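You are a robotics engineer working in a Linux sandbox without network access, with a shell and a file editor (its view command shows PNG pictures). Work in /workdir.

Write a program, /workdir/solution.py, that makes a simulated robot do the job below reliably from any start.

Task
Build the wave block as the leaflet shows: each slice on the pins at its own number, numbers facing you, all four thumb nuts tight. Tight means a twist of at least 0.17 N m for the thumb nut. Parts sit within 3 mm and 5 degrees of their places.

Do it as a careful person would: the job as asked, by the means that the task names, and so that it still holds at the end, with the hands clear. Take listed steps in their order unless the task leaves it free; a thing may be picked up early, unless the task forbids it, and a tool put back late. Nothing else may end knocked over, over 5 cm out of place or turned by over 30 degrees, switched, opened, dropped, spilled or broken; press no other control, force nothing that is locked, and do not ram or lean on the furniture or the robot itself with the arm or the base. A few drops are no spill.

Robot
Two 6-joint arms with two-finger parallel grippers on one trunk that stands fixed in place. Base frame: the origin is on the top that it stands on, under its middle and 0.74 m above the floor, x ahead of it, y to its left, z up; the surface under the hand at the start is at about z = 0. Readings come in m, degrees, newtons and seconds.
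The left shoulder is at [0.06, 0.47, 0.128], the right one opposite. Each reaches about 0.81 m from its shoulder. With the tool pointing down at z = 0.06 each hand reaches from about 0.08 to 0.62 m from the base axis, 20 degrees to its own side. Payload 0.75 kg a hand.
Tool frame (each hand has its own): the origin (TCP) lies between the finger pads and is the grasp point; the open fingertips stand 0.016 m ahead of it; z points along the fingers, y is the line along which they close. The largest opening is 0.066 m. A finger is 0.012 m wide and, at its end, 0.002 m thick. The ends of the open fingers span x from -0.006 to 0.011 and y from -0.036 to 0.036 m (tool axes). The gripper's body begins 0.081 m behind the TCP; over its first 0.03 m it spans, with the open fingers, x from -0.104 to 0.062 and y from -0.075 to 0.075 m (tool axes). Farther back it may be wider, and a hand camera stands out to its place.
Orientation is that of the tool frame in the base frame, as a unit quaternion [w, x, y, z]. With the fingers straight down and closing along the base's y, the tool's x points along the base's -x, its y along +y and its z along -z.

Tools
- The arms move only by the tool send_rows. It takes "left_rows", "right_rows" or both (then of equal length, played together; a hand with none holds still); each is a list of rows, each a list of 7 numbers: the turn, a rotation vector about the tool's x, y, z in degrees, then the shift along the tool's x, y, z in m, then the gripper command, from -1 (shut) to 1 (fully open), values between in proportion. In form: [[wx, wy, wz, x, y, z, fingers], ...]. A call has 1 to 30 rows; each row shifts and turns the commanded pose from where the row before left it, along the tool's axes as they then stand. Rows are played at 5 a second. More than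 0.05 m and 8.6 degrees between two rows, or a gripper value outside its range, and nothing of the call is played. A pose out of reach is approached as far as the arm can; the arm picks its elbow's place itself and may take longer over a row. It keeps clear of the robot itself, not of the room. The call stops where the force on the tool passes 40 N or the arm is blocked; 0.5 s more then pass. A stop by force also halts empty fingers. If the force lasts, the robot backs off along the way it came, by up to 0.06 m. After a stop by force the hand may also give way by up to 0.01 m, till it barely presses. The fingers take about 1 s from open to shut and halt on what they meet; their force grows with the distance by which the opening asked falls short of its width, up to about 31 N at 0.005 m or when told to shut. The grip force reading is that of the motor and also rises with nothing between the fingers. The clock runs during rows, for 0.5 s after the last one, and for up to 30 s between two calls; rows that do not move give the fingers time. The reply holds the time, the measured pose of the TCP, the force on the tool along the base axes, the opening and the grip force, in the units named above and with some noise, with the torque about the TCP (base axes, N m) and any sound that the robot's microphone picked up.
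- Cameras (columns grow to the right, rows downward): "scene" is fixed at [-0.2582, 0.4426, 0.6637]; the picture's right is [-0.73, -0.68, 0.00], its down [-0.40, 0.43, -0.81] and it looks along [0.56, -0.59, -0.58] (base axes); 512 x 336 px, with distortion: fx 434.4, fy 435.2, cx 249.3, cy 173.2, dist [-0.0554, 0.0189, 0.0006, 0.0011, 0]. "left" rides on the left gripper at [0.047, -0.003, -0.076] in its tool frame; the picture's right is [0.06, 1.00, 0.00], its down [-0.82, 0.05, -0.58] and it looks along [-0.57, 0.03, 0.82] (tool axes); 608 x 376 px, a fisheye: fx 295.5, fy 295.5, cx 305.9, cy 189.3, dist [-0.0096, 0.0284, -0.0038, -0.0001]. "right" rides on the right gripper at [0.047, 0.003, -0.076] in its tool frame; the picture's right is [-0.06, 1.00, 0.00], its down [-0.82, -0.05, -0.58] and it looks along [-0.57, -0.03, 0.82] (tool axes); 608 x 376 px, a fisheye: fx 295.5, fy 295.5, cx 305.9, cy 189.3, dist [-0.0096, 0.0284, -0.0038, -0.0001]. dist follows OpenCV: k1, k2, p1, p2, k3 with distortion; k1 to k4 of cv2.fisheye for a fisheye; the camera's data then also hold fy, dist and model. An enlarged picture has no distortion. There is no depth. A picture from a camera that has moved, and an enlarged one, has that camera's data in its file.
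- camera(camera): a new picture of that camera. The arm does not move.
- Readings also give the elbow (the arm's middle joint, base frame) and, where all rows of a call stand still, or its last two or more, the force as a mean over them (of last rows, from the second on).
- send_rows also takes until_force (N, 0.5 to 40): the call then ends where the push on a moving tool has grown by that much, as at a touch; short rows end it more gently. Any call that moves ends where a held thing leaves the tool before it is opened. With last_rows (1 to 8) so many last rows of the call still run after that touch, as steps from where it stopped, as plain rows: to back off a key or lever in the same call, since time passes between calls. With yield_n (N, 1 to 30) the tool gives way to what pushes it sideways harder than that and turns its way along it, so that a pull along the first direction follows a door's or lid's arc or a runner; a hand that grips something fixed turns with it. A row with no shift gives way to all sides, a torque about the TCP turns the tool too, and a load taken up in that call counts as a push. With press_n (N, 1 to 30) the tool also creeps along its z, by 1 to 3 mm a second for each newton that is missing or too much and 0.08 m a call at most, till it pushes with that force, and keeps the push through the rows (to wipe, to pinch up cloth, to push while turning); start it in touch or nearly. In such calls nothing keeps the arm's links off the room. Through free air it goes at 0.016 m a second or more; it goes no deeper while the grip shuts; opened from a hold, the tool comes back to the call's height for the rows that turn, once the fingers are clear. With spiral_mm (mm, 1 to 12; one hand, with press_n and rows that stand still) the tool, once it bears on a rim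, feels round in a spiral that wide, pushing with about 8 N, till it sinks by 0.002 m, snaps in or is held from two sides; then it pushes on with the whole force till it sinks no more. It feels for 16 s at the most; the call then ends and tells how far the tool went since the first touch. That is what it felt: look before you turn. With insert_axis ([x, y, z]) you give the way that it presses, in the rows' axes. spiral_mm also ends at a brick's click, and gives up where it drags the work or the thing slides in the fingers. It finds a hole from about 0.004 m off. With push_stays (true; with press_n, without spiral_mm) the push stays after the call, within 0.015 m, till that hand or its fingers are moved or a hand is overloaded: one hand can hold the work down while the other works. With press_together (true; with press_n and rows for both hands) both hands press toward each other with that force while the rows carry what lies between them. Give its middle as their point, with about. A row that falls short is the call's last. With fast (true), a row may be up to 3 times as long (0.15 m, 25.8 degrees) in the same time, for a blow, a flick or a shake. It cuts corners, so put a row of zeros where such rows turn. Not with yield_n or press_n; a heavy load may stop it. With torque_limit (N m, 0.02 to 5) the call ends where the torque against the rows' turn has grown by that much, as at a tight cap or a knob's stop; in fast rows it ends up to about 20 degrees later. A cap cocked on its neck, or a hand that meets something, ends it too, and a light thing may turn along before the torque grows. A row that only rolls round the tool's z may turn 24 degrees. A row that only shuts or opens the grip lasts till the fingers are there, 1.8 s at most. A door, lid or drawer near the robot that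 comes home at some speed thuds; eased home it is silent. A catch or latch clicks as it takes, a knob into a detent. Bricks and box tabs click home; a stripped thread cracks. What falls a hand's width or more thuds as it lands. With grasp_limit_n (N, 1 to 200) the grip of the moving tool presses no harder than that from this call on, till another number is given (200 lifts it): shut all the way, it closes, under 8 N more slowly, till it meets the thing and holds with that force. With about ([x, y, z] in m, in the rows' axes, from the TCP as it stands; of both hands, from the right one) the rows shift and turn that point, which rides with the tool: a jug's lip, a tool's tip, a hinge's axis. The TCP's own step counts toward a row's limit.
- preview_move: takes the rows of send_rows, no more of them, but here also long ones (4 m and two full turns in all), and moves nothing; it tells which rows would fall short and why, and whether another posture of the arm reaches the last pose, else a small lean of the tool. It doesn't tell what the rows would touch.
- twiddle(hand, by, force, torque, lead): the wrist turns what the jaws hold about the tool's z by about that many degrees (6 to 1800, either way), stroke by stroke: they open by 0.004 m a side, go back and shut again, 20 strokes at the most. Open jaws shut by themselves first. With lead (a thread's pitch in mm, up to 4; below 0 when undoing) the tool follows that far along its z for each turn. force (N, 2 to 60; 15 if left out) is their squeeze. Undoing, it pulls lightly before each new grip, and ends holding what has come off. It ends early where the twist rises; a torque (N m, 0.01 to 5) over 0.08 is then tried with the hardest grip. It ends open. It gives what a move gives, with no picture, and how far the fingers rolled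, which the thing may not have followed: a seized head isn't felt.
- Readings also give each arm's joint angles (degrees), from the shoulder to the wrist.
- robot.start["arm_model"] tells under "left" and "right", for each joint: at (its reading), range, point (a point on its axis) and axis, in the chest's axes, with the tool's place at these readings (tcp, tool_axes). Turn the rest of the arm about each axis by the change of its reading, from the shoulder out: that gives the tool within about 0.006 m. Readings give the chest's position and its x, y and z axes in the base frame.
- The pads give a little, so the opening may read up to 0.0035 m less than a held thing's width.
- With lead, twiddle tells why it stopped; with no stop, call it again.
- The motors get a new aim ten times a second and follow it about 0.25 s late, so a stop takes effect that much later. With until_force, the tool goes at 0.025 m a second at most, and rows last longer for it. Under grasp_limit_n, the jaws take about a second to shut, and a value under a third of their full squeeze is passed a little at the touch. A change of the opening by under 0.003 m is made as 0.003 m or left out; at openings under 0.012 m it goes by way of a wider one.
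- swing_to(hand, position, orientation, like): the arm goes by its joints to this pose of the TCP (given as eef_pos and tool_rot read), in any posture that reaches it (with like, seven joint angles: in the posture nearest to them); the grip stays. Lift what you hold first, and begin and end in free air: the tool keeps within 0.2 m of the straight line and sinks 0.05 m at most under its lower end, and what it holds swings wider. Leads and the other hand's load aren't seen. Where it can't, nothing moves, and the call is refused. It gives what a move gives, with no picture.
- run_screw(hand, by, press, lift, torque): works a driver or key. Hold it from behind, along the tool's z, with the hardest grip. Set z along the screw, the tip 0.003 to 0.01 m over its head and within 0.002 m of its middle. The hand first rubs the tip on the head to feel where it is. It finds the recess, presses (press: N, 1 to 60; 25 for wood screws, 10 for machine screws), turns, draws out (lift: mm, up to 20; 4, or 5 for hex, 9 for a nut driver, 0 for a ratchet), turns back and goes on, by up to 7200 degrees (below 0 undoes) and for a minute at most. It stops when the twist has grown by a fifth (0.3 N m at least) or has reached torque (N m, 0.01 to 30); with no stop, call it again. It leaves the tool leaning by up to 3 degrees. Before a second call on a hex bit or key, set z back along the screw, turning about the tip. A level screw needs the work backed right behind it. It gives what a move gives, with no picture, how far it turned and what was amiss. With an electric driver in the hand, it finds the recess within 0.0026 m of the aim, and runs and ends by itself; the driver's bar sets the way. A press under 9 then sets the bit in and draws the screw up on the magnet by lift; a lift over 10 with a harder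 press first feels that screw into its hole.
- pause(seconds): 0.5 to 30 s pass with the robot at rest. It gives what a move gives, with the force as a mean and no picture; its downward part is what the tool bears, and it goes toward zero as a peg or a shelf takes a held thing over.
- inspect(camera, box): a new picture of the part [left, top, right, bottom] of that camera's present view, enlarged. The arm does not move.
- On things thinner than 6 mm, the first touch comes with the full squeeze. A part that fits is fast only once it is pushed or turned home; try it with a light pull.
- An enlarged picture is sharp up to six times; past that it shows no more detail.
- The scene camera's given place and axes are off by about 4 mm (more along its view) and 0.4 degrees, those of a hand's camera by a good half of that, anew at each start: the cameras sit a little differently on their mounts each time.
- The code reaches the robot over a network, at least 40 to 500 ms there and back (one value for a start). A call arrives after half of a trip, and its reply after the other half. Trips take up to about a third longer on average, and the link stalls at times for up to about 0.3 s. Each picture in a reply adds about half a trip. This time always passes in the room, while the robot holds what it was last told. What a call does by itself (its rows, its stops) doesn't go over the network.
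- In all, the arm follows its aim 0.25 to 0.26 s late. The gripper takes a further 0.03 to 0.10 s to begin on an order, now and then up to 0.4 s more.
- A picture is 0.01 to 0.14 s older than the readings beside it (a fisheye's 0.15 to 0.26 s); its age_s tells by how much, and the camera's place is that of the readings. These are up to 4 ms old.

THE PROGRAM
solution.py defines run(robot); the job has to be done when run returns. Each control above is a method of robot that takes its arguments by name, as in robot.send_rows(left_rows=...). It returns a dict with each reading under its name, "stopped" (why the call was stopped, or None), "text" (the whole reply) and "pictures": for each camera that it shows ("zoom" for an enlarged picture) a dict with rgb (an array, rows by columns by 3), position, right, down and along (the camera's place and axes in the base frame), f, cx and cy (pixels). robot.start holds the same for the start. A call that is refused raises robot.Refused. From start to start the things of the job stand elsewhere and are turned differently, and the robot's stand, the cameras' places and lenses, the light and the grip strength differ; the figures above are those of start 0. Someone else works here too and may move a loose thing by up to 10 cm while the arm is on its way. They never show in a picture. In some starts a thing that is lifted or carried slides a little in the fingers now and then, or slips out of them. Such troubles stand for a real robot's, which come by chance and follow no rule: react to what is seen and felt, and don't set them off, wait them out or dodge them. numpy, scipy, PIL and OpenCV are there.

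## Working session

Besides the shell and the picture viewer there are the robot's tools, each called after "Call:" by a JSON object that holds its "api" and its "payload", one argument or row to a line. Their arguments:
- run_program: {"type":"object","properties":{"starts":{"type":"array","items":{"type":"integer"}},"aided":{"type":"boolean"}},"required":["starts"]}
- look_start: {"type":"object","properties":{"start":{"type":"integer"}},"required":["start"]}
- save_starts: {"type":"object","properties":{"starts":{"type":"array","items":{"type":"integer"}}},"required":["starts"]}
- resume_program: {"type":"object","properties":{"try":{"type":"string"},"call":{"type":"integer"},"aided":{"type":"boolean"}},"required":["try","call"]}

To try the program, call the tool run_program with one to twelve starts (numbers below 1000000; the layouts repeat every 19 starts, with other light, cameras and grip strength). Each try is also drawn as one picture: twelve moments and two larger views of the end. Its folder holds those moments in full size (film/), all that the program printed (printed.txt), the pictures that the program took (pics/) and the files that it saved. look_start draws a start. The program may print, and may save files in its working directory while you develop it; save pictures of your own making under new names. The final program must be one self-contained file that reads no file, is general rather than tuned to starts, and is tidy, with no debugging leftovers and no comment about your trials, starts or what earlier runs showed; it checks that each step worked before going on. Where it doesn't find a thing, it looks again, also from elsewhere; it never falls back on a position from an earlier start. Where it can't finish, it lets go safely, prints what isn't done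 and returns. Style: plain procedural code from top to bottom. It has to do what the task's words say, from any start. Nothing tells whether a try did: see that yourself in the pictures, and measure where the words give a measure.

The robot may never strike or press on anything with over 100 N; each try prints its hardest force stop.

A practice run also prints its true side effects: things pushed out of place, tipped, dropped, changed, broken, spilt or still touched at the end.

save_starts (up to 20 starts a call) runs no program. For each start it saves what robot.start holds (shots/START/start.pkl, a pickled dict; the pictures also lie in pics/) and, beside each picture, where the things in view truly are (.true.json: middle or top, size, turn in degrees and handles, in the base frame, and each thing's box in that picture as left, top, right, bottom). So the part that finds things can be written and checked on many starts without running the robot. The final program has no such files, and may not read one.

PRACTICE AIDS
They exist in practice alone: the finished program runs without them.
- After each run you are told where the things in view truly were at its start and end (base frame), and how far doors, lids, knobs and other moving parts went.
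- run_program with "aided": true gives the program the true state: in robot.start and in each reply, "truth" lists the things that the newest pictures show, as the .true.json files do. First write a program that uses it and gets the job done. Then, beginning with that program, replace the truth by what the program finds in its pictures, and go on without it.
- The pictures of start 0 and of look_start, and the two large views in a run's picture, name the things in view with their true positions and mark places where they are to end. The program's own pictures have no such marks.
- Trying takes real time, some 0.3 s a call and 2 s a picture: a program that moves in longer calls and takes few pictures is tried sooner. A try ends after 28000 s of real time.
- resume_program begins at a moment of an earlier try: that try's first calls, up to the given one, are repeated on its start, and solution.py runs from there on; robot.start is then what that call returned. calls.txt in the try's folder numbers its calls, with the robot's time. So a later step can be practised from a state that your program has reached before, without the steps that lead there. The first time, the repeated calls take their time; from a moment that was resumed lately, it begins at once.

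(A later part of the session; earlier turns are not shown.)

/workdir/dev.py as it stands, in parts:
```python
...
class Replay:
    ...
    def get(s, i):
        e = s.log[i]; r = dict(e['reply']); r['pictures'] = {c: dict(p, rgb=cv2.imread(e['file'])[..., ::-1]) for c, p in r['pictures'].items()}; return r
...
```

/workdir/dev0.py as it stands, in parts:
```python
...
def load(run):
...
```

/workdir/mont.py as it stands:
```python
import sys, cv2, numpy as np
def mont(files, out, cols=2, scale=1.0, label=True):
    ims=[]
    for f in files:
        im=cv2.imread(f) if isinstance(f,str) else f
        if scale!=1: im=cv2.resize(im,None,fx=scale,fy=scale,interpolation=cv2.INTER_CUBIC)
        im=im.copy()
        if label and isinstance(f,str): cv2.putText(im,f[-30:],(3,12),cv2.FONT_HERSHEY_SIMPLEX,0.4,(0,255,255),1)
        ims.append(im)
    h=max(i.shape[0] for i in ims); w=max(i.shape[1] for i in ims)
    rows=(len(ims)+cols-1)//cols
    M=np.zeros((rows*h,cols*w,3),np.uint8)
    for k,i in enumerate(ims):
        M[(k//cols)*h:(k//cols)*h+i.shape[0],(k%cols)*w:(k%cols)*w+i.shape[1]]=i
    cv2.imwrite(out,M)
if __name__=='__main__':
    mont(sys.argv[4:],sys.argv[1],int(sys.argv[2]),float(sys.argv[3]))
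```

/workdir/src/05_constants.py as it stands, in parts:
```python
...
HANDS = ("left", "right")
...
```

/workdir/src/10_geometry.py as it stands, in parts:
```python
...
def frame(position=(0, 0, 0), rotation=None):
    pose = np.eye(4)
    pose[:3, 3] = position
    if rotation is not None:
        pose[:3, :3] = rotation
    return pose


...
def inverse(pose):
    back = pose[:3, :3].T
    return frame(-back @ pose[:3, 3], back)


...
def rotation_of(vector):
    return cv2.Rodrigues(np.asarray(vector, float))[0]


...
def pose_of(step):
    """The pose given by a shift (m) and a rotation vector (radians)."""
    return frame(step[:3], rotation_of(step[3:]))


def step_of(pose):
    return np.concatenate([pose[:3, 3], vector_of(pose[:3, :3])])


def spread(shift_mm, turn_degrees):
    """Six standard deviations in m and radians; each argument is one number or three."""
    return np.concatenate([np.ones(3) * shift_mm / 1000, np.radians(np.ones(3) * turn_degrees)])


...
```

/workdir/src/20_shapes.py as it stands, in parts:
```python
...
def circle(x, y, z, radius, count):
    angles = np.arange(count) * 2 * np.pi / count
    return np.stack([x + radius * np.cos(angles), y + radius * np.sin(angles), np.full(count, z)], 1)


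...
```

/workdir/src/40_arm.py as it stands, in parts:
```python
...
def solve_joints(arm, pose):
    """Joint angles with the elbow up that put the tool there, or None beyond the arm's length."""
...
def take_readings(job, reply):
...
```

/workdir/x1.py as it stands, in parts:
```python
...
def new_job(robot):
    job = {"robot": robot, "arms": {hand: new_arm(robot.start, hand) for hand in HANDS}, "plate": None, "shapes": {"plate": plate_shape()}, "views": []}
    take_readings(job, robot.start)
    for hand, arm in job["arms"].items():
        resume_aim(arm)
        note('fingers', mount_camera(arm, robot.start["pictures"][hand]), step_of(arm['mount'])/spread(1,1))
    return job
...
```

Call:
{"api": "run_program", "payload": {
  "starts": [0,1,3,5,8,13,17,18]
}}

```text
start 0: the program ran to its end; ended at 116 s after 87 calls; force stops 0; side effects: none; picture: runs/006_start0/film.png
truly, at the start (base frame, m): contour slice middle [0.249, -0.432, 0.036], turned -83.0 degrees; contour slice middle [0.174, 0.072, 0.039], turned -68.0 degrees; contour slice middle [0.448, -0.496, 0.039], turned -101.0 degrees; contour slice middle [0.372, 0.139, 0.038], turned -89.0 degrees; contour slice middle [0.355, -0.42, 0.035], turned -177.0 degrees; contour slice middle [0.287, 0.071, 0.031], turned 53.0 degrees; contour slice middle [0.451, 0.197, 0.028], turned 111.0 degrees; contour slice middle [0.476, -0.426, 0.029], turned -53.0 degrees; contour slice middle [0.277, 0.174, 0.033], turned -96.0 degrees; contour slice middle [0.275, -0.478, 0.038], turned -93.0 degrees; contour slice middle [0.417, 0.103, 0.043], turned -89.0 degrees; contour slice middle [0.272, -0.385, 0.046], turned -93.0 degrees; spacer block middle [0.403, -0.056, 0.008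], turned -176.0 degrees; clamp bar middle [0.315, -0.178, 0.008], turned -84.0 degrees; spacer block middle [0.409, -0.319, 0.008], turned -6.0 degrees; clamp bar middle [0.366, -0.149, 0.008], turned -89.0 degrees
truly, at the end (base frame, m): contour slice middle [0.249, -0.432, 0.036], turned -83.0 degrees; contour slice middle [0.174, 0.072, 0.039], turned -68.0 degrees; contour slice middle [0.448, -0.496, 0.039], turned -101.0 degrees; contour slice middle [0.372, 0.139, 0.038], turned -89.0 degrees; contour slice middle [0.355, -0.42, 0.035], turned -177.0 degrees; contour slice middle [0.287, 0.071, 0.031], turned 53.0 degrees; contour slice middle [0.451, 0.197, 0.028], turned 111.0 degrees; contour slice middle [0.476, -0.426, 0.029], turned -53.0 degrees; contour slice middle [0.277, 0.174, 0.033], turned -96.0 degrees; contour slice middle [0.275, -0.478, 0.038], turned -93.0 degrees; contour slice middle [0.417, 0.103, 0.043], turned -89.0 degrees; contour slice middle [0.272, -0.385, 0.046], turned -93.0 degrees; spacer block middle [0.403, -0.056, 0.008], turned -176.0 degrees; clamp bar middle [0.315, -0.178, 0.008], turned -84.0 degrees; spacer block middle [0.409, -0.319, 0.008], turned -6.0 degrees; clamp bar middle [0.366, -0.149, 0.008], turned -89.0 degrees
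calls 87 real 185 cpu 1

start 1: the program ran to its end; ended at 112 s after 87 calls; force stops 0; side effects: none; picture: runs/006_start1/film.png
truly, at the start (base frame, m): contour slice middle [0.441, -0.373, 0.036], turned -99.0 degrees; contour slice middle [0.291, 0.213, 0.039], turned -116.0 degrees; contour slice middle [0.56, -0.417, 0.039], turned -89.0 degrees; contour slice middle [0.444, 0.19, 0.038], turned -91.0 degrees; contour slice middle [0.341, -0.34, 0.035], turned 96.0 degrees; contour slice middle [0.3, 0.113, 0.031], turned -83.0 degrees; contour slice middle [0.622, 0.116, 0.028], turned 30.0 degrees; contour slice middle [0.304, -0.436, 0.029], turned -97.0 degrees; contour slice middle [0.413, 0.15, 0.033], turned -90.0 degrees; contour slice middle [0.258, -0.512, 0.038], turned -95.0 degrees; contour slice middle [0.44, 0.094, 0.043], turned -90.0 degrees; contour slice middle [0.227, -0.371, 0.046], turned -97.0 degrees; spacer block middle [0.47, 0.019, 0.008], turned -28.0 degrees; clamp bar middle [0.399, -0.136, 0.008], turned -90.0 degrees; spacer block middle [0.475, -0.217, 0.008], turned 8.0 degrees; clamp bar middle [0.347, -0.102, 0.008], turned -87.0 degrees
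truly, at the end (base frame, m): contour slice middle [0.441, -0.373, 0.036], turned -99.0 degrees; contour slice middle [0.291, 0.213, 0.039], turned -116.0 degrees; contour slice middle [0.56, -0.417, 0.039], turned -89.0 degrees; contour slice middle [0.444, 0.19, 0.038], turned -91.0 degrees; contour slice middle [0.341, -0.34, 0.035], turned 96.0 degrees; contour slice middle [0.3, 0.113, 0.031], turned -83.0 degrees; contour slice middle [0.622, 0.116, 0.028], turned 30.0 degrees; contour slice middle [0.304, -0.436, 0.029], turned -97.0 degrees; contour slice middle [0.413, 0.15, 0.033], turned -90.0 degrees; contour slice middle [0.258, -0.512, 0.038], turned -95.0 degrees; contour slice middle [0.44, 0.094, 0.043], turned -90.0 degrees; contour slice middle [0.227, -0.371, 0.046], turned -97.0 degrees; spacer block middle [0.47, 0.019, 0.008], turned -28.0 degrees; clamp bar middle [0.399, -0.136, 0.008], turned -90.0 degrees; spacer block middle [0.475, -0.217, 0.008], turned 8.0 degrees; clamp bar middle [0.347, -0.102, 0.008], turned -87.0 degrees
calls 87 real 187 cpu 1

start 3: the program ran to its end; ended at 144 s after 87 calls; force stops 0; side effects: none; picture: runs/006_start3/film.png
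truly, at the start (base frame, m): contour slice middle [0.234, -0.349, 0.036], turned -108.0 degrees; contour slice middle [0.26, 0.197, 0.039], turned -100.0 degrees; contour slice middle [0.43, -0.48, 0.039], turned -110.0 degrees; contour slice middle [0.42, 0.154, 0.038], turned -93.0 degrees; contour slice middle [0.333, -0.448, 0.035], turned -77.0 degrees; contour slice middle [0.334, 0.061, 0.031], turned -84.0 degrees; contour slice middle [0.538, 0.162, 0.028], turned -121.0 degrees; contour slice middle [0.427, -0.409, 0.029], turned -119.0 degrees; contour slice middle [0.214, 0.093, 0.033], turned -69.0 degrees; contour slice middle [0.234, -0.512, 0.038], turned -87.0 degrees; contour slice middle [0.466, 0.082, 0.043], turned -54.0 degrees; contour slice middle [0.226, -0.424, 0.046], turned -116.0 degrees; spacer block middle [0.473, -0.061, 0.008], turned -14.0 degrees; clamp bar middle [0.353, -0.132, 0.008], turned -93.0 degrees; spacer block middle [0.466, -0.211, 0.008], turned 165.0 degrees; clamp bar middle [0.407, -0.134, 0.008], turned -86.0 degrees
truly, at the end (base frame, m): contour slice middle [0.234, -0.349, 0.036], turned -108.0 degrees; contour slice middle [0.26, 0.197, 0.039], turned -100.0 degrees; contour slice middle [0.43, -0.48, 0.039], turned -110.0 degrees; contour slice middle [0.42, 0.154, 0.038], turned -93.0 degrees; contour slice middle [0.333, -0.448, 0.035], turned -77.0 degrees; contour slice middle [0.334, 0.061, 0.031], turned -84.0 degrees; contour slice middle [0.538, 0.162, 0.028], turned -121.0 degrees; contour slice middle [0.427, -0.409, 0.029], turned -119.0 degrees; contour slice middle [0.214, 0.093, 0.033], turned -69.0 degrees; contour slice middle [0.234, -0.512, 0.038], turned -87.0 degrees; contour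 slice middle [0.466, 0.082, 0.043], turned -54.0 degrees; contour slice middle [0.226, -0.424, 0.046], turned -116.0 degrees; spacer block middle [0.473, -0.061, 0.008], turned -14.0 degrees; clamp bar middle [0.353, -0.132, 0.008], turned -93.0 degrees; spacer block middle [0.466, -0.211, 0.008], turned 165.0 degrees; clamp bar middle [0.407, -0.134, 0.008], turned -86.0 degrees
calls 87 real 215 cpu 1

start 5: the program ran to its end; ended at 110 s after 87 calls; force stops 0; side effects: none; picture: runs/006_start5/film.png
truly, at the start (base frame, m): contour slice middle [0.328, -0.398, 0.036], turned -80.0 degrees; contour slice middle [0.3, 0.232, 0.039], turned -82.0 degrees; contour slice middle [0.438, -0.506, 0.039], turned -67.0 degrees; contour slice middle [0.433, 0.119, 0.038], turned -98.0 degrees; contour slice middle [0.483, -0.352, 0.035], turned -167.0 degrees; contour slice middle [0.33, 0.071, 0.031], turned 121.0 degrees; contour slice middle [0.405, 0.226, 0.028], turned -153.0 degrees; contour slice middle [0.43, -0.435, 0.029], turned -96.0 degrees; contour slice middle [0.214, 0.1, 0.033], turned -95.0 degrees; contour slice middle [0.307, -0.497, 0.038], turned -79.0 degrees; contour slice middle [0.431, 0.067, 0.043], turned -85.0 degrees; contour slice middle [0.338, -0.348, 0.046], turned -101.0 degrees; spacer block middle [0.352, -0.056, 0.008], turned -172.0 degrees; clamp bar middle [0.177, -0.26, 0.008], turned -87.0 degrees; spacer block middle [0.472, -0.143, 0.008], turned -169.0 degrees; clamp bar middle [0.418, -0.145, 0.008], turned -88.0 degrees
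truly, at the end (base frame, m): contour slice middle [0.328, -0.398, 0.036], turned -80.0 degrees; contour slice middle [0.3, 0.232, 0.039], turned -82.0 degrees; contour slice middle [0.438, -0.506, 0.039], turned -67.0 degrees; contour slice middle [0.433, 0.119, 0.038], turned -98.0 degrees; contour slice middle [0.483, -0.352, 0.035], turned -167.0 degrees; contour slice middle [0.33, 0.071, 0.031], turned 121.0 degrees; contour slice middle [0.405, 0.226, 0.028], turned -153.0 degrees; contour slice middle [0.43, -0.435, 0.029], turned -96.0 degrees; contour slice middle [0.214, 0.1, 0.033], turned -95.0 degrees; contour slice middle [0.307, -0.497, 0.038], turned -79.0 degrees; contour slice middle [0.431, 0.067, 0.043], turned -85.0 degrees; contour slice middle [0.338, -0.348, 0.046], turned -101.0 degrees; spacer block middle [0.352, -0.056, 0.008], turned -172.0 degrees; clamp bar middle [0.177, -0.26, 0.008], turned -87.0 degrees; spacer block middle [0.472, -0.143, 0.008], turned -169.0 degrees; clamp bar middle [0.418, -0.145, 0.008], turned -88.0 degrees
calls 87 real 184 cpu 1

start 8: the program ran to its end; ended at 114 s after 87 calls; force stops 0; side effects: none; picture: runs/006_start8/film.png
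truly, at the start (base frame, m): contour slice middle [0.259, -0.437, 0.036], turned -115.0 degrees; contour slice middle [0.275, 0.193, 0.039], turned -68.0 degrees; contour slice middle [0.539, -0.463, 0.039], turned -116.0 degrees; contour slice middle [0.449, 0.128, 0.038], turned -73.0 degrees; contour slice middle [0.48, -0.392, 0.035], turned -90.0 degrees; contour slice middle [0.311, 0.078, 0.031], turned -73.0 degrees; contour slice middle [0.473, 0.213, 0.028], turned 16.0 degrees; contour slice middle [0.408, -0.434, 0.029], turned -92.0 degrees; contour slice middle [0.256, 0.133, 0.033], turned -90.0 degrees; contour slice middle [0.357, -0.48, 0.038], turned -73.0 degrees; contour slice middle [0.459, 0.017, 0.043], turned -67.0 degrees; contour slice middle [0.277, -0.375, 0.046], turned -89.0 degrees; spacer block middle [0.427, -0.108, 0.008], turned -8.0 degrees; clamp bar middle [0.382, -0.12, 0.008], turned -89.0 degrees; spacer block middle [0.383, -0.338, 0.008], turned 120.0 degrees; clamp bar middle [0.143, -0.153, 0.008], turned -74.0 degrees
truly, at the end (base frame, m): contour slice middle [0.259, -0.437, 0.036], turned -115.0 degrees; contour slice middle [0.275, 0.193, 0.039], turned -68.0 degrees; contour slice middle [0.539, -0.463, 0.039], turned -116.0 degrees; contour slice middle [0.449, 0.128, 0.038], turned -73.0 degrees; contour slice middle [0.48, -0.392, 0.035], turned -90.0 degrees; contour slice middle [0.311, 0.078, 0.031], turned -73.0 degrees; contour slice middle [0.473, 0.213, 0.028], turned 16.0 degrees; contour slice middle [0.408, -0.434, 0.029], turned -92.0 degrees; contour slice middle [0.256, 0.133, 0.033], turned -90.0 degrees; contour slice middle [0.357, -0.48, 0.038], turned -73.0 degrees; contour slice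 middle [0.459, 0.017, 0.043], turned -67.0 degrees; contour slice middle [0.277, -0.375, 0.046], turned -89.0 degrees; spacer block middle [0.427, -0.108, 0.008], turned -8.0 degrees; clamp bar middle [0.382, -0.12, 0.008], turned -89.0 degrees; spacer block middle [0.383, -0.338, 0.008], turned 120.0 degrees; clamp bar middle [0.143, -0.153, 0.008], turned -74.0 degrees
calls 87 real 188 cpu 1

start 13: the program ran to its end; ended at 111 s after 87 calls; force stops 0; side effects: none; picture: runs/006_start13/film.png
truly, at the start (base frame, m): contour slice middle [0.323, -0.43, 0.036], turned -89.0 degrees; contour slice middle [0.205, 0.229, 0.039], turned -83.0 degrees; contour slice middle [0.448, -0.508, 0.039], turned -105.0 degrees; contour slice middle [0.435, 0.128, 0.038], turned -91.0 degrees; contour slice middle [0.427, -0.378, 0.035], turned -71.0 degrees; contour slice middle [0.305, 0.098, 0.031], turned -103.0 degrees; contour slice middle [0.387, 0.219, 0.028], turned 107.0 degrees; contour slice middle [0.49, -0.443, 0.029], turned -90.0 degrees; contour slice middle [0.313, 0.157, 0.033], turned -62.0 degrees; contour slice middle [0.312, -0.489, 0.038], turned -121.0 degrees; contour slice middle [0.421, 0.032, 0.043], turned -87.0 degrees; contour slice middle [0.313, -0.391, 0.046], turned -90.0 degrees; spacer block middle [0.423, -0.087, 0.008], turned -5.0 degrees; clamp bar middle [0.373, -0.158, 0.008], turned -92.0 degrees; spacer block middle [0.454, -0.277, 0.008], turned -21.0 degrees; clamp bar middle [0.507, 0.08, 0.008], turned 90.0 degrees
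truly, at the end (base frame, m): contour slice middle [0.323, -0.43, 0.036], turned -89.0 degrees; contour slice middle [0.205, 0.229, 0.039], turned -83.0 degrees; contour slice middle [0.448, -0.508, 0.039], turned -105.0 degrees; contour slice middle [0.435, 0.128, 0.038], turned -91.0 degrees; contour slice middle [0.427, -0.378, 0.035], turned -71.0 degrees; contour slice middle [0.305, 0.098, 0.031], turned -103.0 degrees; contour slice middle [0.387, 0.219, 0.028], turned 107.0 degrees; contour slice middle [0.49, -0.443, 0.029], turned -90.0 degrees; contour slice middle [0.313, 0.157, 0.033], turned -62.0 degrees; contour slice middle [0.312, -0.489, 0.038], turned -121.0 degrees; contour slice middle [0.421, 0.032, 0.043], turned -87.0 degrees; contour slice middle [0.313, -0.391, 0.046], turned -90.0 degrees; spacer block middle [0.423, -0.087, 0.008], turned -5.0 degrees; clamp bar middle [0.373, -0.158, 0.008], turned -92.0 degrees; spacer block middle [0.454, -0.277, 0.008], turned -21.0 degrees; clamp bar middle [0.507, 0.08, 0.008], turned 90.0 degrees
calls 87 real 175 cpu 1

start 17: the program ran to its end; ended at 111 s after 87 calls; force stops 0; side effects: none; picture: runs/006_start17/film.png
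truly, at the start (base frame, m): contour slice middle [0.325, -0.448, 0.036], turned -100.0 degrees; contour slice middle [0.339, 0.2, 0.039], turned -78.0 degrees; contour slice middle [0.44, -0.385, 0.039], turned -89.0 degrees; contour slice middle [0.471, 0.123, 0.038], turned -81.0 degrees; contour slice middle [0.462, -0.348, 0.035], turned -94.0 degrees; contour slice middle [0.3, 0.065, 0.031], turned 114.0 degrees; contour slice middle [0.547, 0.228, 0.028], turned 132.0 degrees; contour slice middle [0.459, -0.468, 0.029], turned -87.0 degrees; contour slice middle [0.346, 0.126, 0.033], turned -104.0 degrees; contour slice middle [0.355, -0.516, 0.038], turned -80.0 degrees; contour slice middle [0.422, 0.065, 0.043], turned -107.0 degrees; contour slice middle [0.302, -0.381, 0.046], turned -105.0 degrees; spacer block middle [0.475, -0.056, 0.008], turned 22.0 degrees; clamp bar middle [0.359, -0.182, 0.008], turned -93.0 degrees; spacer block middle [0.491, -0.26, 0.008], turned 10.0 degrees; clamp bar middle [0.42, -0.148, 0.008], turned -92.0 degrees
truly, at the end (base frame, m): contour slice middle [0.325, -0.448, 0.036], turned -100.0 degrees; contour slice middle [0.339, 0.2, 0.039], turned -78.0 degrees; contour slice middle [0.44, -0.385, 0.039], turned -89.0 degrees; contour slice middle [0.471, 0.123, 0.038], turned -81.0 degrees; contour slice middle [0.462, -0.348, 0.035], turned -94.0 degrees; contour slice middle [0.3, 0.065, 0.031], turned 114.0 degrees; contour slice middle [0.547, 0.228, 0.028], turned 132.0 degrees; contour slice middle [0.459, -0.468, 0.029], turned -87.0 degrees; contour slice middle [0.346, 0.126, 0.033], turned -104.0 degrees; contour slice middle [0.355, -0.516, 0.038], turned -80.0 degrees; contour slice middle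 [0.422, 0.065, 0.043], turned -107.0 degrees; contour slice middle [0.302, -0.381, 0.046], turned -105.0 degrees; spacer block middle [0.475, -0.056, 0.008], turned 22.0 degrees; clamp bar middle [0.359, -0.182, 0.008], turned -93.0 degrees; spacer block middle [0.491, -0.26, 0.008], turned 10.0 degrees; clamp bar middle [0.42, -0.148, 0.008], turned -92.0 degrees
calls 87 real 170 cpu 1

start 18: the program ran to its end; ended at 108 s after 87 calls; force stops 0; side effects: none; picture: runs/006_start18/film.png
truly, at the start (base frame, m): contour slice middle [0.292, -0.428, 0.036], turned -83.0 degrees; contour slice middle [0.31, 0.234, 0.039], turned -94.0 degrees; contour slice middle [0.479, -0.509, 0.039], turned -107.0 degrees; contour slice middle [0.504, 0.133, 0.038], turned -114.0 degrees; contour slice middle [0.456, -0.362, 0.035], turned 107.0 degrees; contour slice middle [0.35, 0.126, 0.031], turned -75.0 degrees; contour slice middle [0.367, 0.181, 0.028], turned -77.0 degrees; contour slice middle [0.362, -0.477, 0.029], turned -91.0 degrees; contour slice middle [0.191, 0.156, 0.033], turned -90.0 degrees; contour slice middle [0.267, -0.505, 0.038], turned -109.0 degrees; contour slice middle [0.441, 0.078, 0.043], turned -95.0 degrees; contour slice middle [0.349, -0.372, 0.046], turned -92.0 degrees; spacer block middle [0.471, -0.025, 0.008], turned 142.0 degrees; clamp bar middle [0.338, -0.108, 0.008], turned -88.0 degrees; spacer block middle [0.46, -0.251, 0.008], turned 153.0 degrees; clamp bar middle [0.395, -0.153, 0.008], turned -86.0 degrees
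truly, at the end (base frame, m): contour slice middle [0.292, -0.428, 0.036], turned -83.0 degrees; contour slice middle [0.31, 0.234, 0.039], turned -94.0 degrees; contour slice middle [0.479, -0.509, 0.039], turned -107.0 degrees; contour slice middle [0.504, 0.133, 0.038], turned -114.0 degrees; contour slice middle [0.456, -0.362, 0.035], turned 107.0 degrees; contour slice middle [0.35, 0.126, 0.031], turned -75.0 degrees; contour slice middle [0.367, 0.181, 0.028], turned -77.0 degrees; contour slice middle [0.362, -0.477, 0.029], turned -91.0 degrees; contour slice middle [0.191, 0.156, 0.033], turned -90.0 degrees; contour slice middle [0.267, -0.505, 0.038], turned -109.0 degrees; contour slice middle [0.441, 0.078, 0.043], turned -95.0 degrees; contour slice middle [0.349, -0.372, 0.046], turned -92.0 degrees; spacer block middle [0.471, -0.025, 0.008], turned 142.0 degrees; clamp bar middle [0.338, -0.108, 0.008], turned -88.0 degrees; spacer block middle [0.46, -0.251, 0.008], turned 153.0 degrees; clamp bar middle [0.395, -0.153, 0.008], turned -86.0 degrees
calls 87 real 169 cpu 1
```

```bash
cd /workdir; cat runs/006_start0/notes.txt | cut -c1-150; grep -h "fingers\|unreach\|stopped" runs/006*/notes.txt
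```

```text
[0] fingers 0.91 [ 0.97  0.51 -0.45 -0.27  0.09 -0.16]
[0] fingers 0.95 [-0.2   0.94  0.38  0.15  0.06 -0.06]
[1] left miss [ 1.32 -1.12  0.99 -1.28 -0.54  1.05] bias [-0.7  -0.2  -0.7   0.7   0.38 -0.7 ]
[2] right miss [ 0.36 -0.4  -0.51 -0.19  0.05  0.41] bias [-0.25 -0.62  0.36  0.14 -0.03 -0.29]
[4] right miss [ 0.04  0.11  0.79 -0.75 -0.56 -0.  ] bias [-0.28 -0.69 -0.2   0.66  0.36 -0.28]
[6] right miss [-0.04 -0.26 -0.14  0.48  0.39 -0.12] bias [-0.26 -0.51 -0.1   0.33  0.09 -0.2 ]
[8] right miss [ 0.04  0.52 -0.01 -0.48  0.2   0.13] bias [-0.28 -0.88 -0.1   0.66 -0.06 -0.29]
[10] right miss [ 0.08 -0.24 -0.28  0.37 -0.26 -0.02] bias [-0.34 -0.71  0.1   0.4   0.12 -0.27]
[12] right miss [ 0.17 -0.39  0.34  0.04  0.04  0.34] bias [-0.45 -0.44 -0.14  0.37  0.09 -0.51]
[14] right miss [-0.19 -0.23 -0.09  0.27  0.3  -0.46] bias [-0.32 -0.28 -0.08  0.19 -0.12 -0.19]
[16] right miss [-0.33  0.89 -0.18 -0.15  0.06 -0.24] bias [-0.09 -0.9   0.05  0.29 -0.16 -0.02]
[18] right miss [-0.26 -0.62  0.85  1.2  -0.8  -0.49] bias [ 0.09 -0.46 -0.55 -0.41  0.4   0.32]
[20] right miss [-0.13 -0.37 -0.03  0.43  0.08 -0.1 ] bias [ 0.18 -0.2  -0.53 -0.71  0.35  0.39]
[22] right miss [-0.24 -0.27  0.21  0.01  0.05  0.34] bias [ 0.35 -0.01 -0.68 -0.72  0.32  0.15]
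[24] right miss [ 0.18  0.17 -0.32  0.03  0.15  0.11] bias [ 0.22 -0.13 -0.45 -0.74  0.21  0.08]
[26] right miss [-0.06 -0.21  0.18  0.05 -0.31  0.16] bias [ 0.27  0.02 -0.58 -0.77  0.43 -0.03]
[28] right miss [-0.13 -0.14  0.3  -0.24 -0.03 -0.7 ] bias [ 0.36  0.12 -0.79 -0.6   0.45  0.46]
[30] right miss [-0.1   0.12 -0.74 -0.46  0.63  0.07] bias [ 0.43  0.03 -0.27 -0.28  0.01  0.41]
[31] left miss [-0.8   0.04 -1.01  1.47  0.48 -1.01] bias [-0.14 -0.23  0.    0.    0.04  0.  ]
[33] left miss [-0.45  0.05  0.56  0.04 -0.41 -0.46] bias [ 0.17 -0.26 -0.39 -0.03  0.32  0.32]
[35] left miss [ 0.16  0.5  -0.09 -0.3   0.27  0.36] bias [ 0.06 -0.61 -0.33  0.18  0.14  0.07]
[37] left miss [ 0.04 -0.78 -0.18  0.48  0.27 -0.47] bias [ 0.02 -0.06 -0.2  -0.15 -0.05  0.4 ]
[39] left miss [-0.28 -0.14  0.64 -0.03 -0.58  0.03] bias [ 0.22  0.04 -0.65 -0.14  0.36  0.38]
[41] left miss [ 0.35  0.28 -1.35  0.12  0.92  0.27] bias [-0.02 -0.16  0.05 -0.22 -0.28  0.19]
[43] left miss [ 0.38  0.13  0.1  -0.38 -0.46  0.53] bias [-0.29 -0.25 -0.02  0.04  0.03 -0.18]
[45] left miss [-0.02  0.08  0.42 -0.54  0.02 -0.06] bias [-0.27 -0.31 -0.31  0.42  0.02 -0.14]
[47] left miss [-0.23 -0.21 -0.32  0.2   0.14 -0.18] bias [-0.11 -0.16 -0.09  0.28 -0.07 -0.01]
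[49] left miss [ 0.08 -0.08  0.83  0.04 -0.64  0.04] bias [-0.17 -0.11 -0.67  0.25  0.38 -0.04]
[51] left miss [-0.07  0.38 -0.78 -0.86  0.47  0.06] bias [-0.12 -0.37 -0.12  0.85  0.05 -0.08]
[53] left miss [ 0.29 -0.53  0.27 -0.07 -0.15 -0.01] bias [-0.32 -0.   -0.31  0.9   0.15 -0.07]
[55] left miss [-0.29  0.37  0.15  1.02  0.   -0.03] bias [-0.12 -0.26 -0.41  0.2   0.15 -0.05]
[56] nudge 0 0 [-1.29 -0.44  2.24] 0.44 [-0.06 -0.26 -0.05 -0.26  0.05  0.2 ]
[57] nudge 0 1 [1.51 0.66 0.94] 0.72 [-0.05 -0.2   0.12  0.57 -0.27 -0.3 ]
[58] nudge 0 2 [-1.99 -0.14  0.84] 0.38 [-0.06 -0.24  0.2  -0.36 -0.01 -0.16]
[59]   wait [-1.99 -0.34  1.04]
[60] nudge 1 0 [ 1.82  0.25 -2.45] 0.57 [-0.02  0.36 -0.05  0.51 -0.05 -0.02]
[61] nudge 1 1 [-2.28 -0.55 -0.55] 0.65 [-0.01 -0.02  0.13 -0.62  0.08 -0.01]
[62] nudge 1 2 [2.22 0.25 0.95] 0.62 [ 0.05 -0.09 -0.05  0.46 -0.27  0.05]
[63]   wait [ 2.92 -0.15  2.05]
[64] nudge 2 0 [-1.81 -0.72  0.12] 0.58 [-0.02  0.1  -0.17 -0.51  0.32  0.08]
[65] nudge 2 1 [1.19 0.48 0.52] 0.50 [-0.05 -0.06 -0.01  0.46 -0.08 -0.14]
[66] nudge 2 2 [-1.31  0.18  0.62] 0.44 [-0.01  0.   -0.12 -0.26  0.37  0.24]
[67]   wait [-1.51 -0.02  0.72]
[68] nudge 3 0 [2.5  0.03 2.22] 0.63 [ 0.06 -0.01 -0.4   0.46  0.01 -0.03]
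[69] nudge 3 1 [-1.3  -0.17 -0.68] 0.41 [ 0.03 -0.08  0.25 -0.41 -0.12  0.03]
[70] nudge 3 2 [0.7  0.53 2.32] 0.26 [ 0.02 -0.12 -0.27  0.21  0.24  0.02]
[71]   wait [1.2  0.53 2.42]
[72] nudge 4 0 [-1.33 -1.35 -0.81] 0.63 [-0.03  0.01  0.15 -0.46 -0.26 -0.44]
[73] nudge 4 1 [1.47 1.45 0.09] 0.54 [ 0.13  0.03 -0.05  0.31  0.18  0.54]
[74] nudge 4 2 [-0.73 -1.95 -0.61] 0.42 [-0.2  -0.04  0.18 -0.05 -0.55 -0.3 ]
[75]   wait [-0.93 -1.85 -0.91]
[76] nudge 5 0 [ 1.18  1.57 -0.43] 0.39 [ 0.08 -0.1   0.23  0.36 -0.07 -0.08]
[77] nudge 5 1 [-1.42 -1.13  1.07] 0.44 [-0.12  0.22 -0.53 -0.26  0.56  0.14]
[78] nudge 5 2 [ 1.98  1.07 -2.93] 0.81 [ 0.04  0.16  0.33  0.56 -0.33 -0.53]
[79]   wait [ 1.98  1.37 -2.63]
[80] nudge 6 0 [-2.96 -0.81 -1.14] 1.03 [-0.01  0.07  0.13 -0.82  0.16  0.51]
[81] nudge 6 1 [1.64 0.39 0.06] 0.38 [ 0.09 -0.07  0.09  0.26 -0.27 -0.01]
[82] nudge 6 2 [-0.86 -1.21  1.96] 0.47 [ 0.01 -0.04 -0.32 -0.41  0.15  0.11]
[83]   wait [-0.86 -1.51  2.26]
[84] nudge 7 0 [ 1.79  1.2  -2.26] 0.59 [0.07 0.26 0.06 0.46 0.04 0.17]
[85] nudge 7 1 [-0.71 -0.5  -0.16] 0.52 [ 0.03  0.08 -0.08 -0.31  0.1  -0.38]
[86] nudge 7 2 [1.59 1.   0.34] 0.64 [ 0.04 -0.1   0.09  0.46 -0.13  0.45]
[87]   wait [1.39 1.2  0.34]
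[0] fingers 0.91 [ 0.97  0.51 -0.45 -0.27  0.09 -0.16]
[0] fingers 0.95 [-0.2   0.94  0.38  0.15  0.06 -0.06]
[0] fingers 0.96 [-0.17  3.07 -1.44 -0.2   0.18 -0.19]
[0] fingers 0.96 [ 0.99 -2.24 -3.11  0.38 -0.14  0.1 ]
[0] fingers 0.98 [-1.31  2.6  -1.87 -0.17  0.05 -0.17]
[0] fingers 0.93 [-1.94  2.53  0.69  0.19 -0.06 -0.05]
[0] fingers 0.96 [ 0.96  0.81  2.69 -0.3  -0.03  0.04]
[0] fingers 0.96 [-0.79  2.59  1.66 -0.08 -0.14 -0.04]
[0] fingers 0.95 [ 1.14 -0.67 -3.41 -0.21 -0.09 -0.13]
[0] fingers 0.90 [ 0.32  1.37  1.02 -0.05  0.08  0.05]
[0] fingers 0.97 [ 0.58  1.01  0.62 -0.06 -0.07 -0.06]
[0] fingers 0.95 [-0.23 -2.33  0.46  0.08 -0.03  0.05]
[0] fingers 0.96 [ 1.2  -0.21  0.29 -0.03  0.1  -0.07]
[0] fingers 0.95 [-3.03 -2.13  1.41  0.2  -0.02  0.13]
[0] fingers 0.97 [ 2.59  3.17  0.07 -0.22 -0.04  0.02]
[0] fingers 0.95 [-0.43  0.77 -0.46 -0.02 -0.12  0.14]
```

```bash
cd /workdir; cat > t2.py <<'E'
exec(open('dev.py').read()); exec(open('x1.py').read())
def series(d,h):
    R=Replay(d); job=new_job(R); arm=job['arms'][h]; aim=arm['read'].copy(); out=[(aim,aim,arm['read'].copy(),0)]
    for e in R.log:
        if e['call'] not in('send_rows','pause'): continue
        prev=aim
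        for r in e['args'].get(h+'_rows',[]):
            if np.any(r[:6]): prev=aim
            aim=aim@frame(r[3:6],rotation_of(np.radians(r[:3])))
        take_readings(job,e['reply'])
        if h+'_rows' in e['args'] or e['call']=='pause': out.append((aim,prev,arm['read'].copy(),e['reply']['t']))
    return arm,out
if __name__=='__main__':
  ECHO=False; note=lambda *a:None
  for d in sorted(glob.glob('runs/006*'))[:4]:
    for h in HANDS:
        arm,S=series(d,h); B=S[1:14]
        def res(x):
            X=pose_of(x[:6]*spread(1,1)); o=[]
            for aim,prev,read,t in B:
                q=solve_joints(arm,X@aim); dq=np.clip((q-solve_joints(arm,X@prev))/0.5,-1,1)
                o.append(solve_joints(arm,read)-q+dq*x[6:12]-x[12]*np.array([0,1,0,0,0,0])-x[13]*np.array([0,0,1,0,0,0]))
            return np.ravel(o)
        r=least_squares(res,np.zeros(14),loss='soft_l1',f_scale=0.2); X=pose_of(r.x[:6]*spread(1,1))
        print(d,h,'cmd0-read0',step_of(inverse(S[0][0])@X@S[0][0])/spread(1,1),'band',r.x[6:12],'sag',r.x[12:],'rms',res(r.x).reshape(-1,6).std(0))
E
python3 t2.py
```

```text
runs/006_start0 left cmd0-read0 [  0.3    0.97 -11.26   1.22  -0.73  -0.1 ] band [0.18 0.9  0.29 0.2  0.15 0.2 ] sag [1.16 0.51] rms [0.16 0.43 0.39 0.05 0.24 0.17]
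runs/006_start0 right cmd0-read0 [ 1.14  0.12 -4.43 -0.56 -0.91  0.08] band [0.19 0.92 0.47 0.26 0.26 0.13] sag [0.99 0.52] rms [0.11 0.35 0.31 0.15 0.19 0.14]
runs/006_start1 left cmd0-read0 [  1.03   2.38 -11.36   1.26  -0.72  -0.25] band [0.17 1.07 0.44 0.21 0.27 0.21] sag [ 1.57 -0.02] rms [0.12 0.47 0.25 0.16 0.14 0.09]
runs/006_start1 right cmd0-read0 [ 0.04 -0.27 -7.85 -0.84 -0.92  0.06] band [0.17 0.9  0.52 0.29 0.29 0.11] sag [1.05 0.55] rms [0.13 0.33 0.11 0.12 0.18 0.15]
runs/006_start13 left cmd0-read0 [-1.04  0.8  -5.32 -0.01 -0.95  0.03] band [0.29 1.19 0.75 0.14 0.23 0.22] sag [1.15 0.48] rms [0.17 0.6  0.63 0.11 0.36 0.2 ]
runs/006_start13 right cmd0-read0 [ 1.7  -1.13 -3.47 -0.35 -0.76  0.11] band [0.13 0.99 0.52 0.17 0.37 0.17] sag [1.17 0.41] rms [0.21 0.52 0.46 0.12 0.28 0.28]
runs/006_start17 left cmd0-read0 [  1.13   2.65 -11.12   1.21  -0.58  -0.18] band [0.22 1.02 0.14 0.18 0.08 0.26] sag [1.59 0.01] rms [0.14 0.39 0.5  0.17 0.34 0.19]
runs/006_start17 right cmd0-read0 [ 1.67 -1.22 -4.79 -0.05 -0.69  0.04] band [0.21 0.81 0.49 0.   0.15 0.07] sag [ 1.08 -0.06] rms [0.16 0.32 0.28 0.19 0.19 0.19]
```

```bash
cd /workdir; cat > t3.py <<'E'
exec(open('t2.py').read().split("if __name__")[0]); note=lambda *a:None
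W=np.full((2*420,3*420,3),255,np.uint8); cols=[(255,0,0),(0,150,0),(0,0,255),(0,140,255),(200,0,200),(0,0,0),(150,150,0),(120,120,120)]
for k,d in enumerate(sorted(glob.glob('runs/006*'))):
    arm,S=series(d,'left'); S=S[-33:]
    C=np.array([solve_joints(arm,s[0]) for s in S]); Q=np.array([solve_joints(arm,s[2]) for s in S])
    m=np.abs(np.diff(C,axis=0)).max(1)>1e-6
    U=(C[1:]-Q[:-1])[m]; Y=np.diff(Q,axis=0)[m]; o=[]
    for j in range(6):
        f=lambda x:x[2]*np.sign(U[:,j]-x[0])*np.maximum(np.abs(U[:,j]-x[0])-x[1],0)-Y[:,j]
        r=least_squares(f,[U[:,j].mean(),0.1,1]); o.append([*r.x[1:],f(r.x).std()])
        for u,y in zip(U[:,j]-r.x[0],Y[:,j]): cv2.circle(W,(int(j%3*420+210+u*110),int(j//3*420+210-y*110)),2,cols[k],-1)
        cv2.line(W,(j%3*420+100,j//3*420+320),(j%3*420+320,j//3*420+100),(200,200,200))
    print(d,*np.array(o).T)
cv2.imwrite('v/a.png',W)
E
python3 t3.py
```

```text
runs/006_start0 [ 0.11  0.92  0.19  0.06 -0.01  0.1 ] [1.04 0.91 0.69 0.88 0.69 0.91] [0.06 0.09 0.18 0.13 0.15 0.16]
runs/006_start1 [0.04 1.02 0.47 0.07 0.14 0.15] [0.78 1.14 0.94 0.89 0.76 0.96] [0.07 0.08 0.16 0.12 0.12 0.11]
runs/006_start13 [0.15 0.92 0.35 0.19 0.14 0.15] [0.98 0.78 0.75 1.01 0.9  0.62] [0.07 0.05 0.15 0.1  0.15 0.12]
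runs/006_start17 [ 0.14  3.39  0.4  -0.03 -0.05  0.1 ] [0.91 1.49 0.7  0.84 0.56 0.86] [0.05 0.05 0.22 0.12 0.19 0.15]
runs/006_start18 [0.08 0.93 0.33 0.12 0.14 0.21] [0.7  0.97 0.95 0.98 1.01 1.02] [0.05 0.05 0.14 0.12 0.17 0.12]
runs/006_start3 [0.09 1.28 0.4  0.17 0.14 0.14] [0.69 0.8  0.89 1.03 0.65 0.73] [0.05 0.06 0.1  0.13 0.12 0.11]
runs/006_start5 [0.03 0.81 0.26 0.16 0.14 0.2 ] [0.68 0.4  0.76 1.   0.86 0.97] [0.07 0.07 0.15 0.14 0.16 0.17]
runs/006_start8 [ 0.12  0.86  0.05 -0.08  0.22  0.16] [1.07 0.84 0.68 0.78 1.12 1.06] [0.06 0.05 0.23 0.11 0.16 0.14]
```

View /workdir/v/a.png

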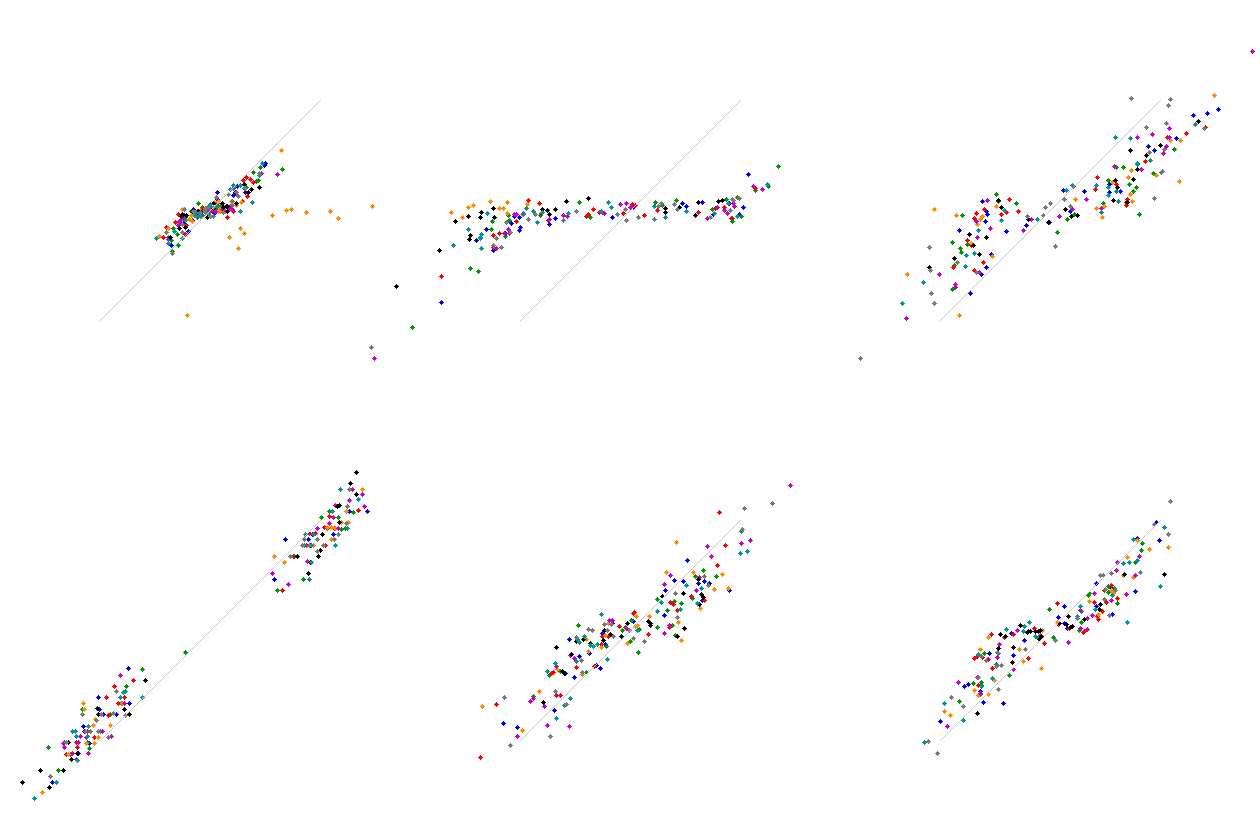

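```bash
cd /workdir; grep nudge runs/006_start17/notes.txt | cut -c1-120; python3 - <<'E'
import pickle
L=pickle.load(open('runs/006_start17/log.pkl','rb'))['log']
for e in L[-8:-5]: print(e['args'],e['reply']['left_wrist_force'],e['reply']['left_joint angles'],e['reply']['text'][-250:])
E
```

```text
[56] nudge 0 0 [-2.29 -0.14  1.14] 0.47 [-0.07 -0.39  0.35 -0.41 -0.17  0.03]
[57] nudge 0 1 [0.01 2.16 1.04] 0.52 [-0.08 -0.38  0.36  0.51  0.02  0.02]
[58] nudge 0 2 [-1.39 -0.74  3.74] 0.57 [-0.07 -0.33 -0.23 -0.3   0.15 -0.32]
[60] nudge 1 0 [ 1.82 -0.35  0.05] 0.66 [-0.01  0.23 -0.35  0.41  0.07  0.5 ]
[61] nudge 1 1 [-1.38 -1.85 -1.55] 0.63 [-0.03  0.24 -0.05 -0.56 -0.09 -0.28]
[62] nudge 1 2 [ 1.02  0.45 -1.65] 0.53 [-0.04  0.19  0.04  0.41 -0.02  0.21]
[64] nudge 2 0 [-0.41 -1.02 -0.68] 0.49 [ 0.09  0.24 -0.22 -0.46  0.13  0.09]
[65] nudge 2 1 [1.99 0.88 0.12] 0.70 [ 0.05 -0.11  0.14  0.52 -0.28 -0.37]
[66] nudge 2 2 [-1.71 -0.12  0.92] 0.66 [ 0.04 -0.18  0.08 -0.51  0.09  0.45]
[68] nudge 3 0 [1.7  0.63 4.72] 0.72 [-0.03 -0.16 -0.66  0.57  0.47 -0.27]
[69] nudge 3 1 [-0.7  -0.47 -0.88] 0.28 [-0.04 -0.15  0.38 -0.15 -0.44  0.06]
[70] nudge 3 2 [1.   1.43 0.62] 0.52 [-0.02 -0.13  0.08  0.51  0.06 -0.12]
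[72] nudge 4 0 [-0.93 -1.05  0.19] 0.77 [ 0.18  0.07 -0.14 -0.77  0.06  0.18]
[73] nudge 4 1 [ 1.67  0.75 -0.11] 0.52 [ 0.    0.06 -0.07  0.51  0.01  0.1 ]
[74] nudge 4 2 [-1.03 -0.35 -0.81] 0.44 [-0.07 -0.02  0.18 -0.15 -0.12 -0.48]
[76] nudge 5 0 [ 0.68  1.67 -0.03] 0.43 [ 0.05 -0.1   0.16  0.31  0.1   0.31]
[77] nudge 5 1 [-1.92 -1.13  0.67] 0.64 [-0.03 -0.14  0.07 -0.56 -0.1  -0.29]
[78] nudge 5 2 [0.98 0.57 0.77] 0.40 [ 0.03 -0.18  0.11  0.26 -0.19  0.19]
[80] nudge 6 0 [-1.66  0.29  0.76] 0.54 [ 0.03 -0.02 -0.12 -0.41  0.44 -0.13]
[81] nudge 6 1 [1.74 0.29 0.76] 0.63 [-0.02 -0.04 -0.09  0.51 -0.13  0.23]
[82] nudge 6 2 [-2.66  0.39  0.86] 0.72 [-0.03  0.   -0.16 -0.52  0.67 -0.03]
[84] nudge 7 0 [ 2.39 -1.4  -2.26] 0.62 [-0.12  0.56 -0.37  0.61 -0.13 -0.02]
[85] nudge 7 1 [-1.91 -1.1  -3.96] 0.73 [-0.05  0.35  0.25 -0.52 -0.1   0.05]
[86] nudge 7 2 [ 1.89 -0.   -0.46] 0.49 [ 0.02  0.18 -0.17  0.41 -0.05 -0.23]
{'left_rows': [[1.0947114035151884, 0.3740018036383692, -0.5265273320260654, 0.0033724988477511555, -0.007069839889179641, 0.0006453356137081645, 1.0], [0.0, 0.0, 0.0, 0.0, 0.0, 0.0, 1.0]]} [-1.4, 2.8, -0.5] [57.2, 15.1, 0.0, 74.9, 0.4, 90.4, -2.6]  [-0.5, -15.9, 0.0, 98.0, -0.4, 96.7, -0.6]
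right_elbow: [0.0352, -0.4701, 0.433]
left joints allow a turn about the tool's z of: [170.0, -170.0]
chest position: [-0.0001, 0.0002, 0.128]
chest axes: [[1.0, 0.0, 0.0], [0.0, 1.0, 0.0], [0.0, 0.0, 1.0]]
{'left_rows': [[-1.2323474816032571, -0.8668047477815802, 0.6147349958756458, -0.0023781834567080315, 0.004836514709265494, -0.0006548003451664342, 1.0], [0.0, 0.0, 0.0, 0.0, 0.0, 0.0, 1.0]]} [-1.0, 1.5, 0.3] [57.2, 15.1, 0.0, 74.9, -0.5, 89.9, -3.2]  [-0.5, -15.9, 0.0, 98.0, -0.4, 96.7, -0.6]
right_elbow: [0.0352, -0.4701, 0.433]
left joints allow a turn about the tool's z of: [170.0, -170.0]
chest position: [-0.0001, 0.0002, 0.128]
chest axes: [[1.0, 0.0, 0.0], [0.0, 1.0, 0.0], [0.0, 0.0, 1.0]]
{'left_rows': [[1.3020128226708254, 0.8170096433576061, -0.8467055221328885, 0.0020077642930798473, -0.003915928629123877, 0.0013642414475683318, 1.0], [0.0, 0.0, 0.0, 0.0, 0.0, 0.0, 1.0]]} [-3.9, 6.4, -2.8] [57.2, 15.1, 0.0, 74.9, 0.5, 90.6, -2.9]  [-0.5, -15.9, 0.0, 98.0, -0.4, 96.7, -0.6]
right_elbow: [0.0352, -0.4701, 0.433]
left joints allow a turn about the tool's z of: [170.0, -170.0]
chest position: [-0.0001, 0.0002, 0.128]
chest axes: [[1.0, 0.0, 0.0], [0.0, 1.0, 0.0], [0.0, 0.0, 1.0]]
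```

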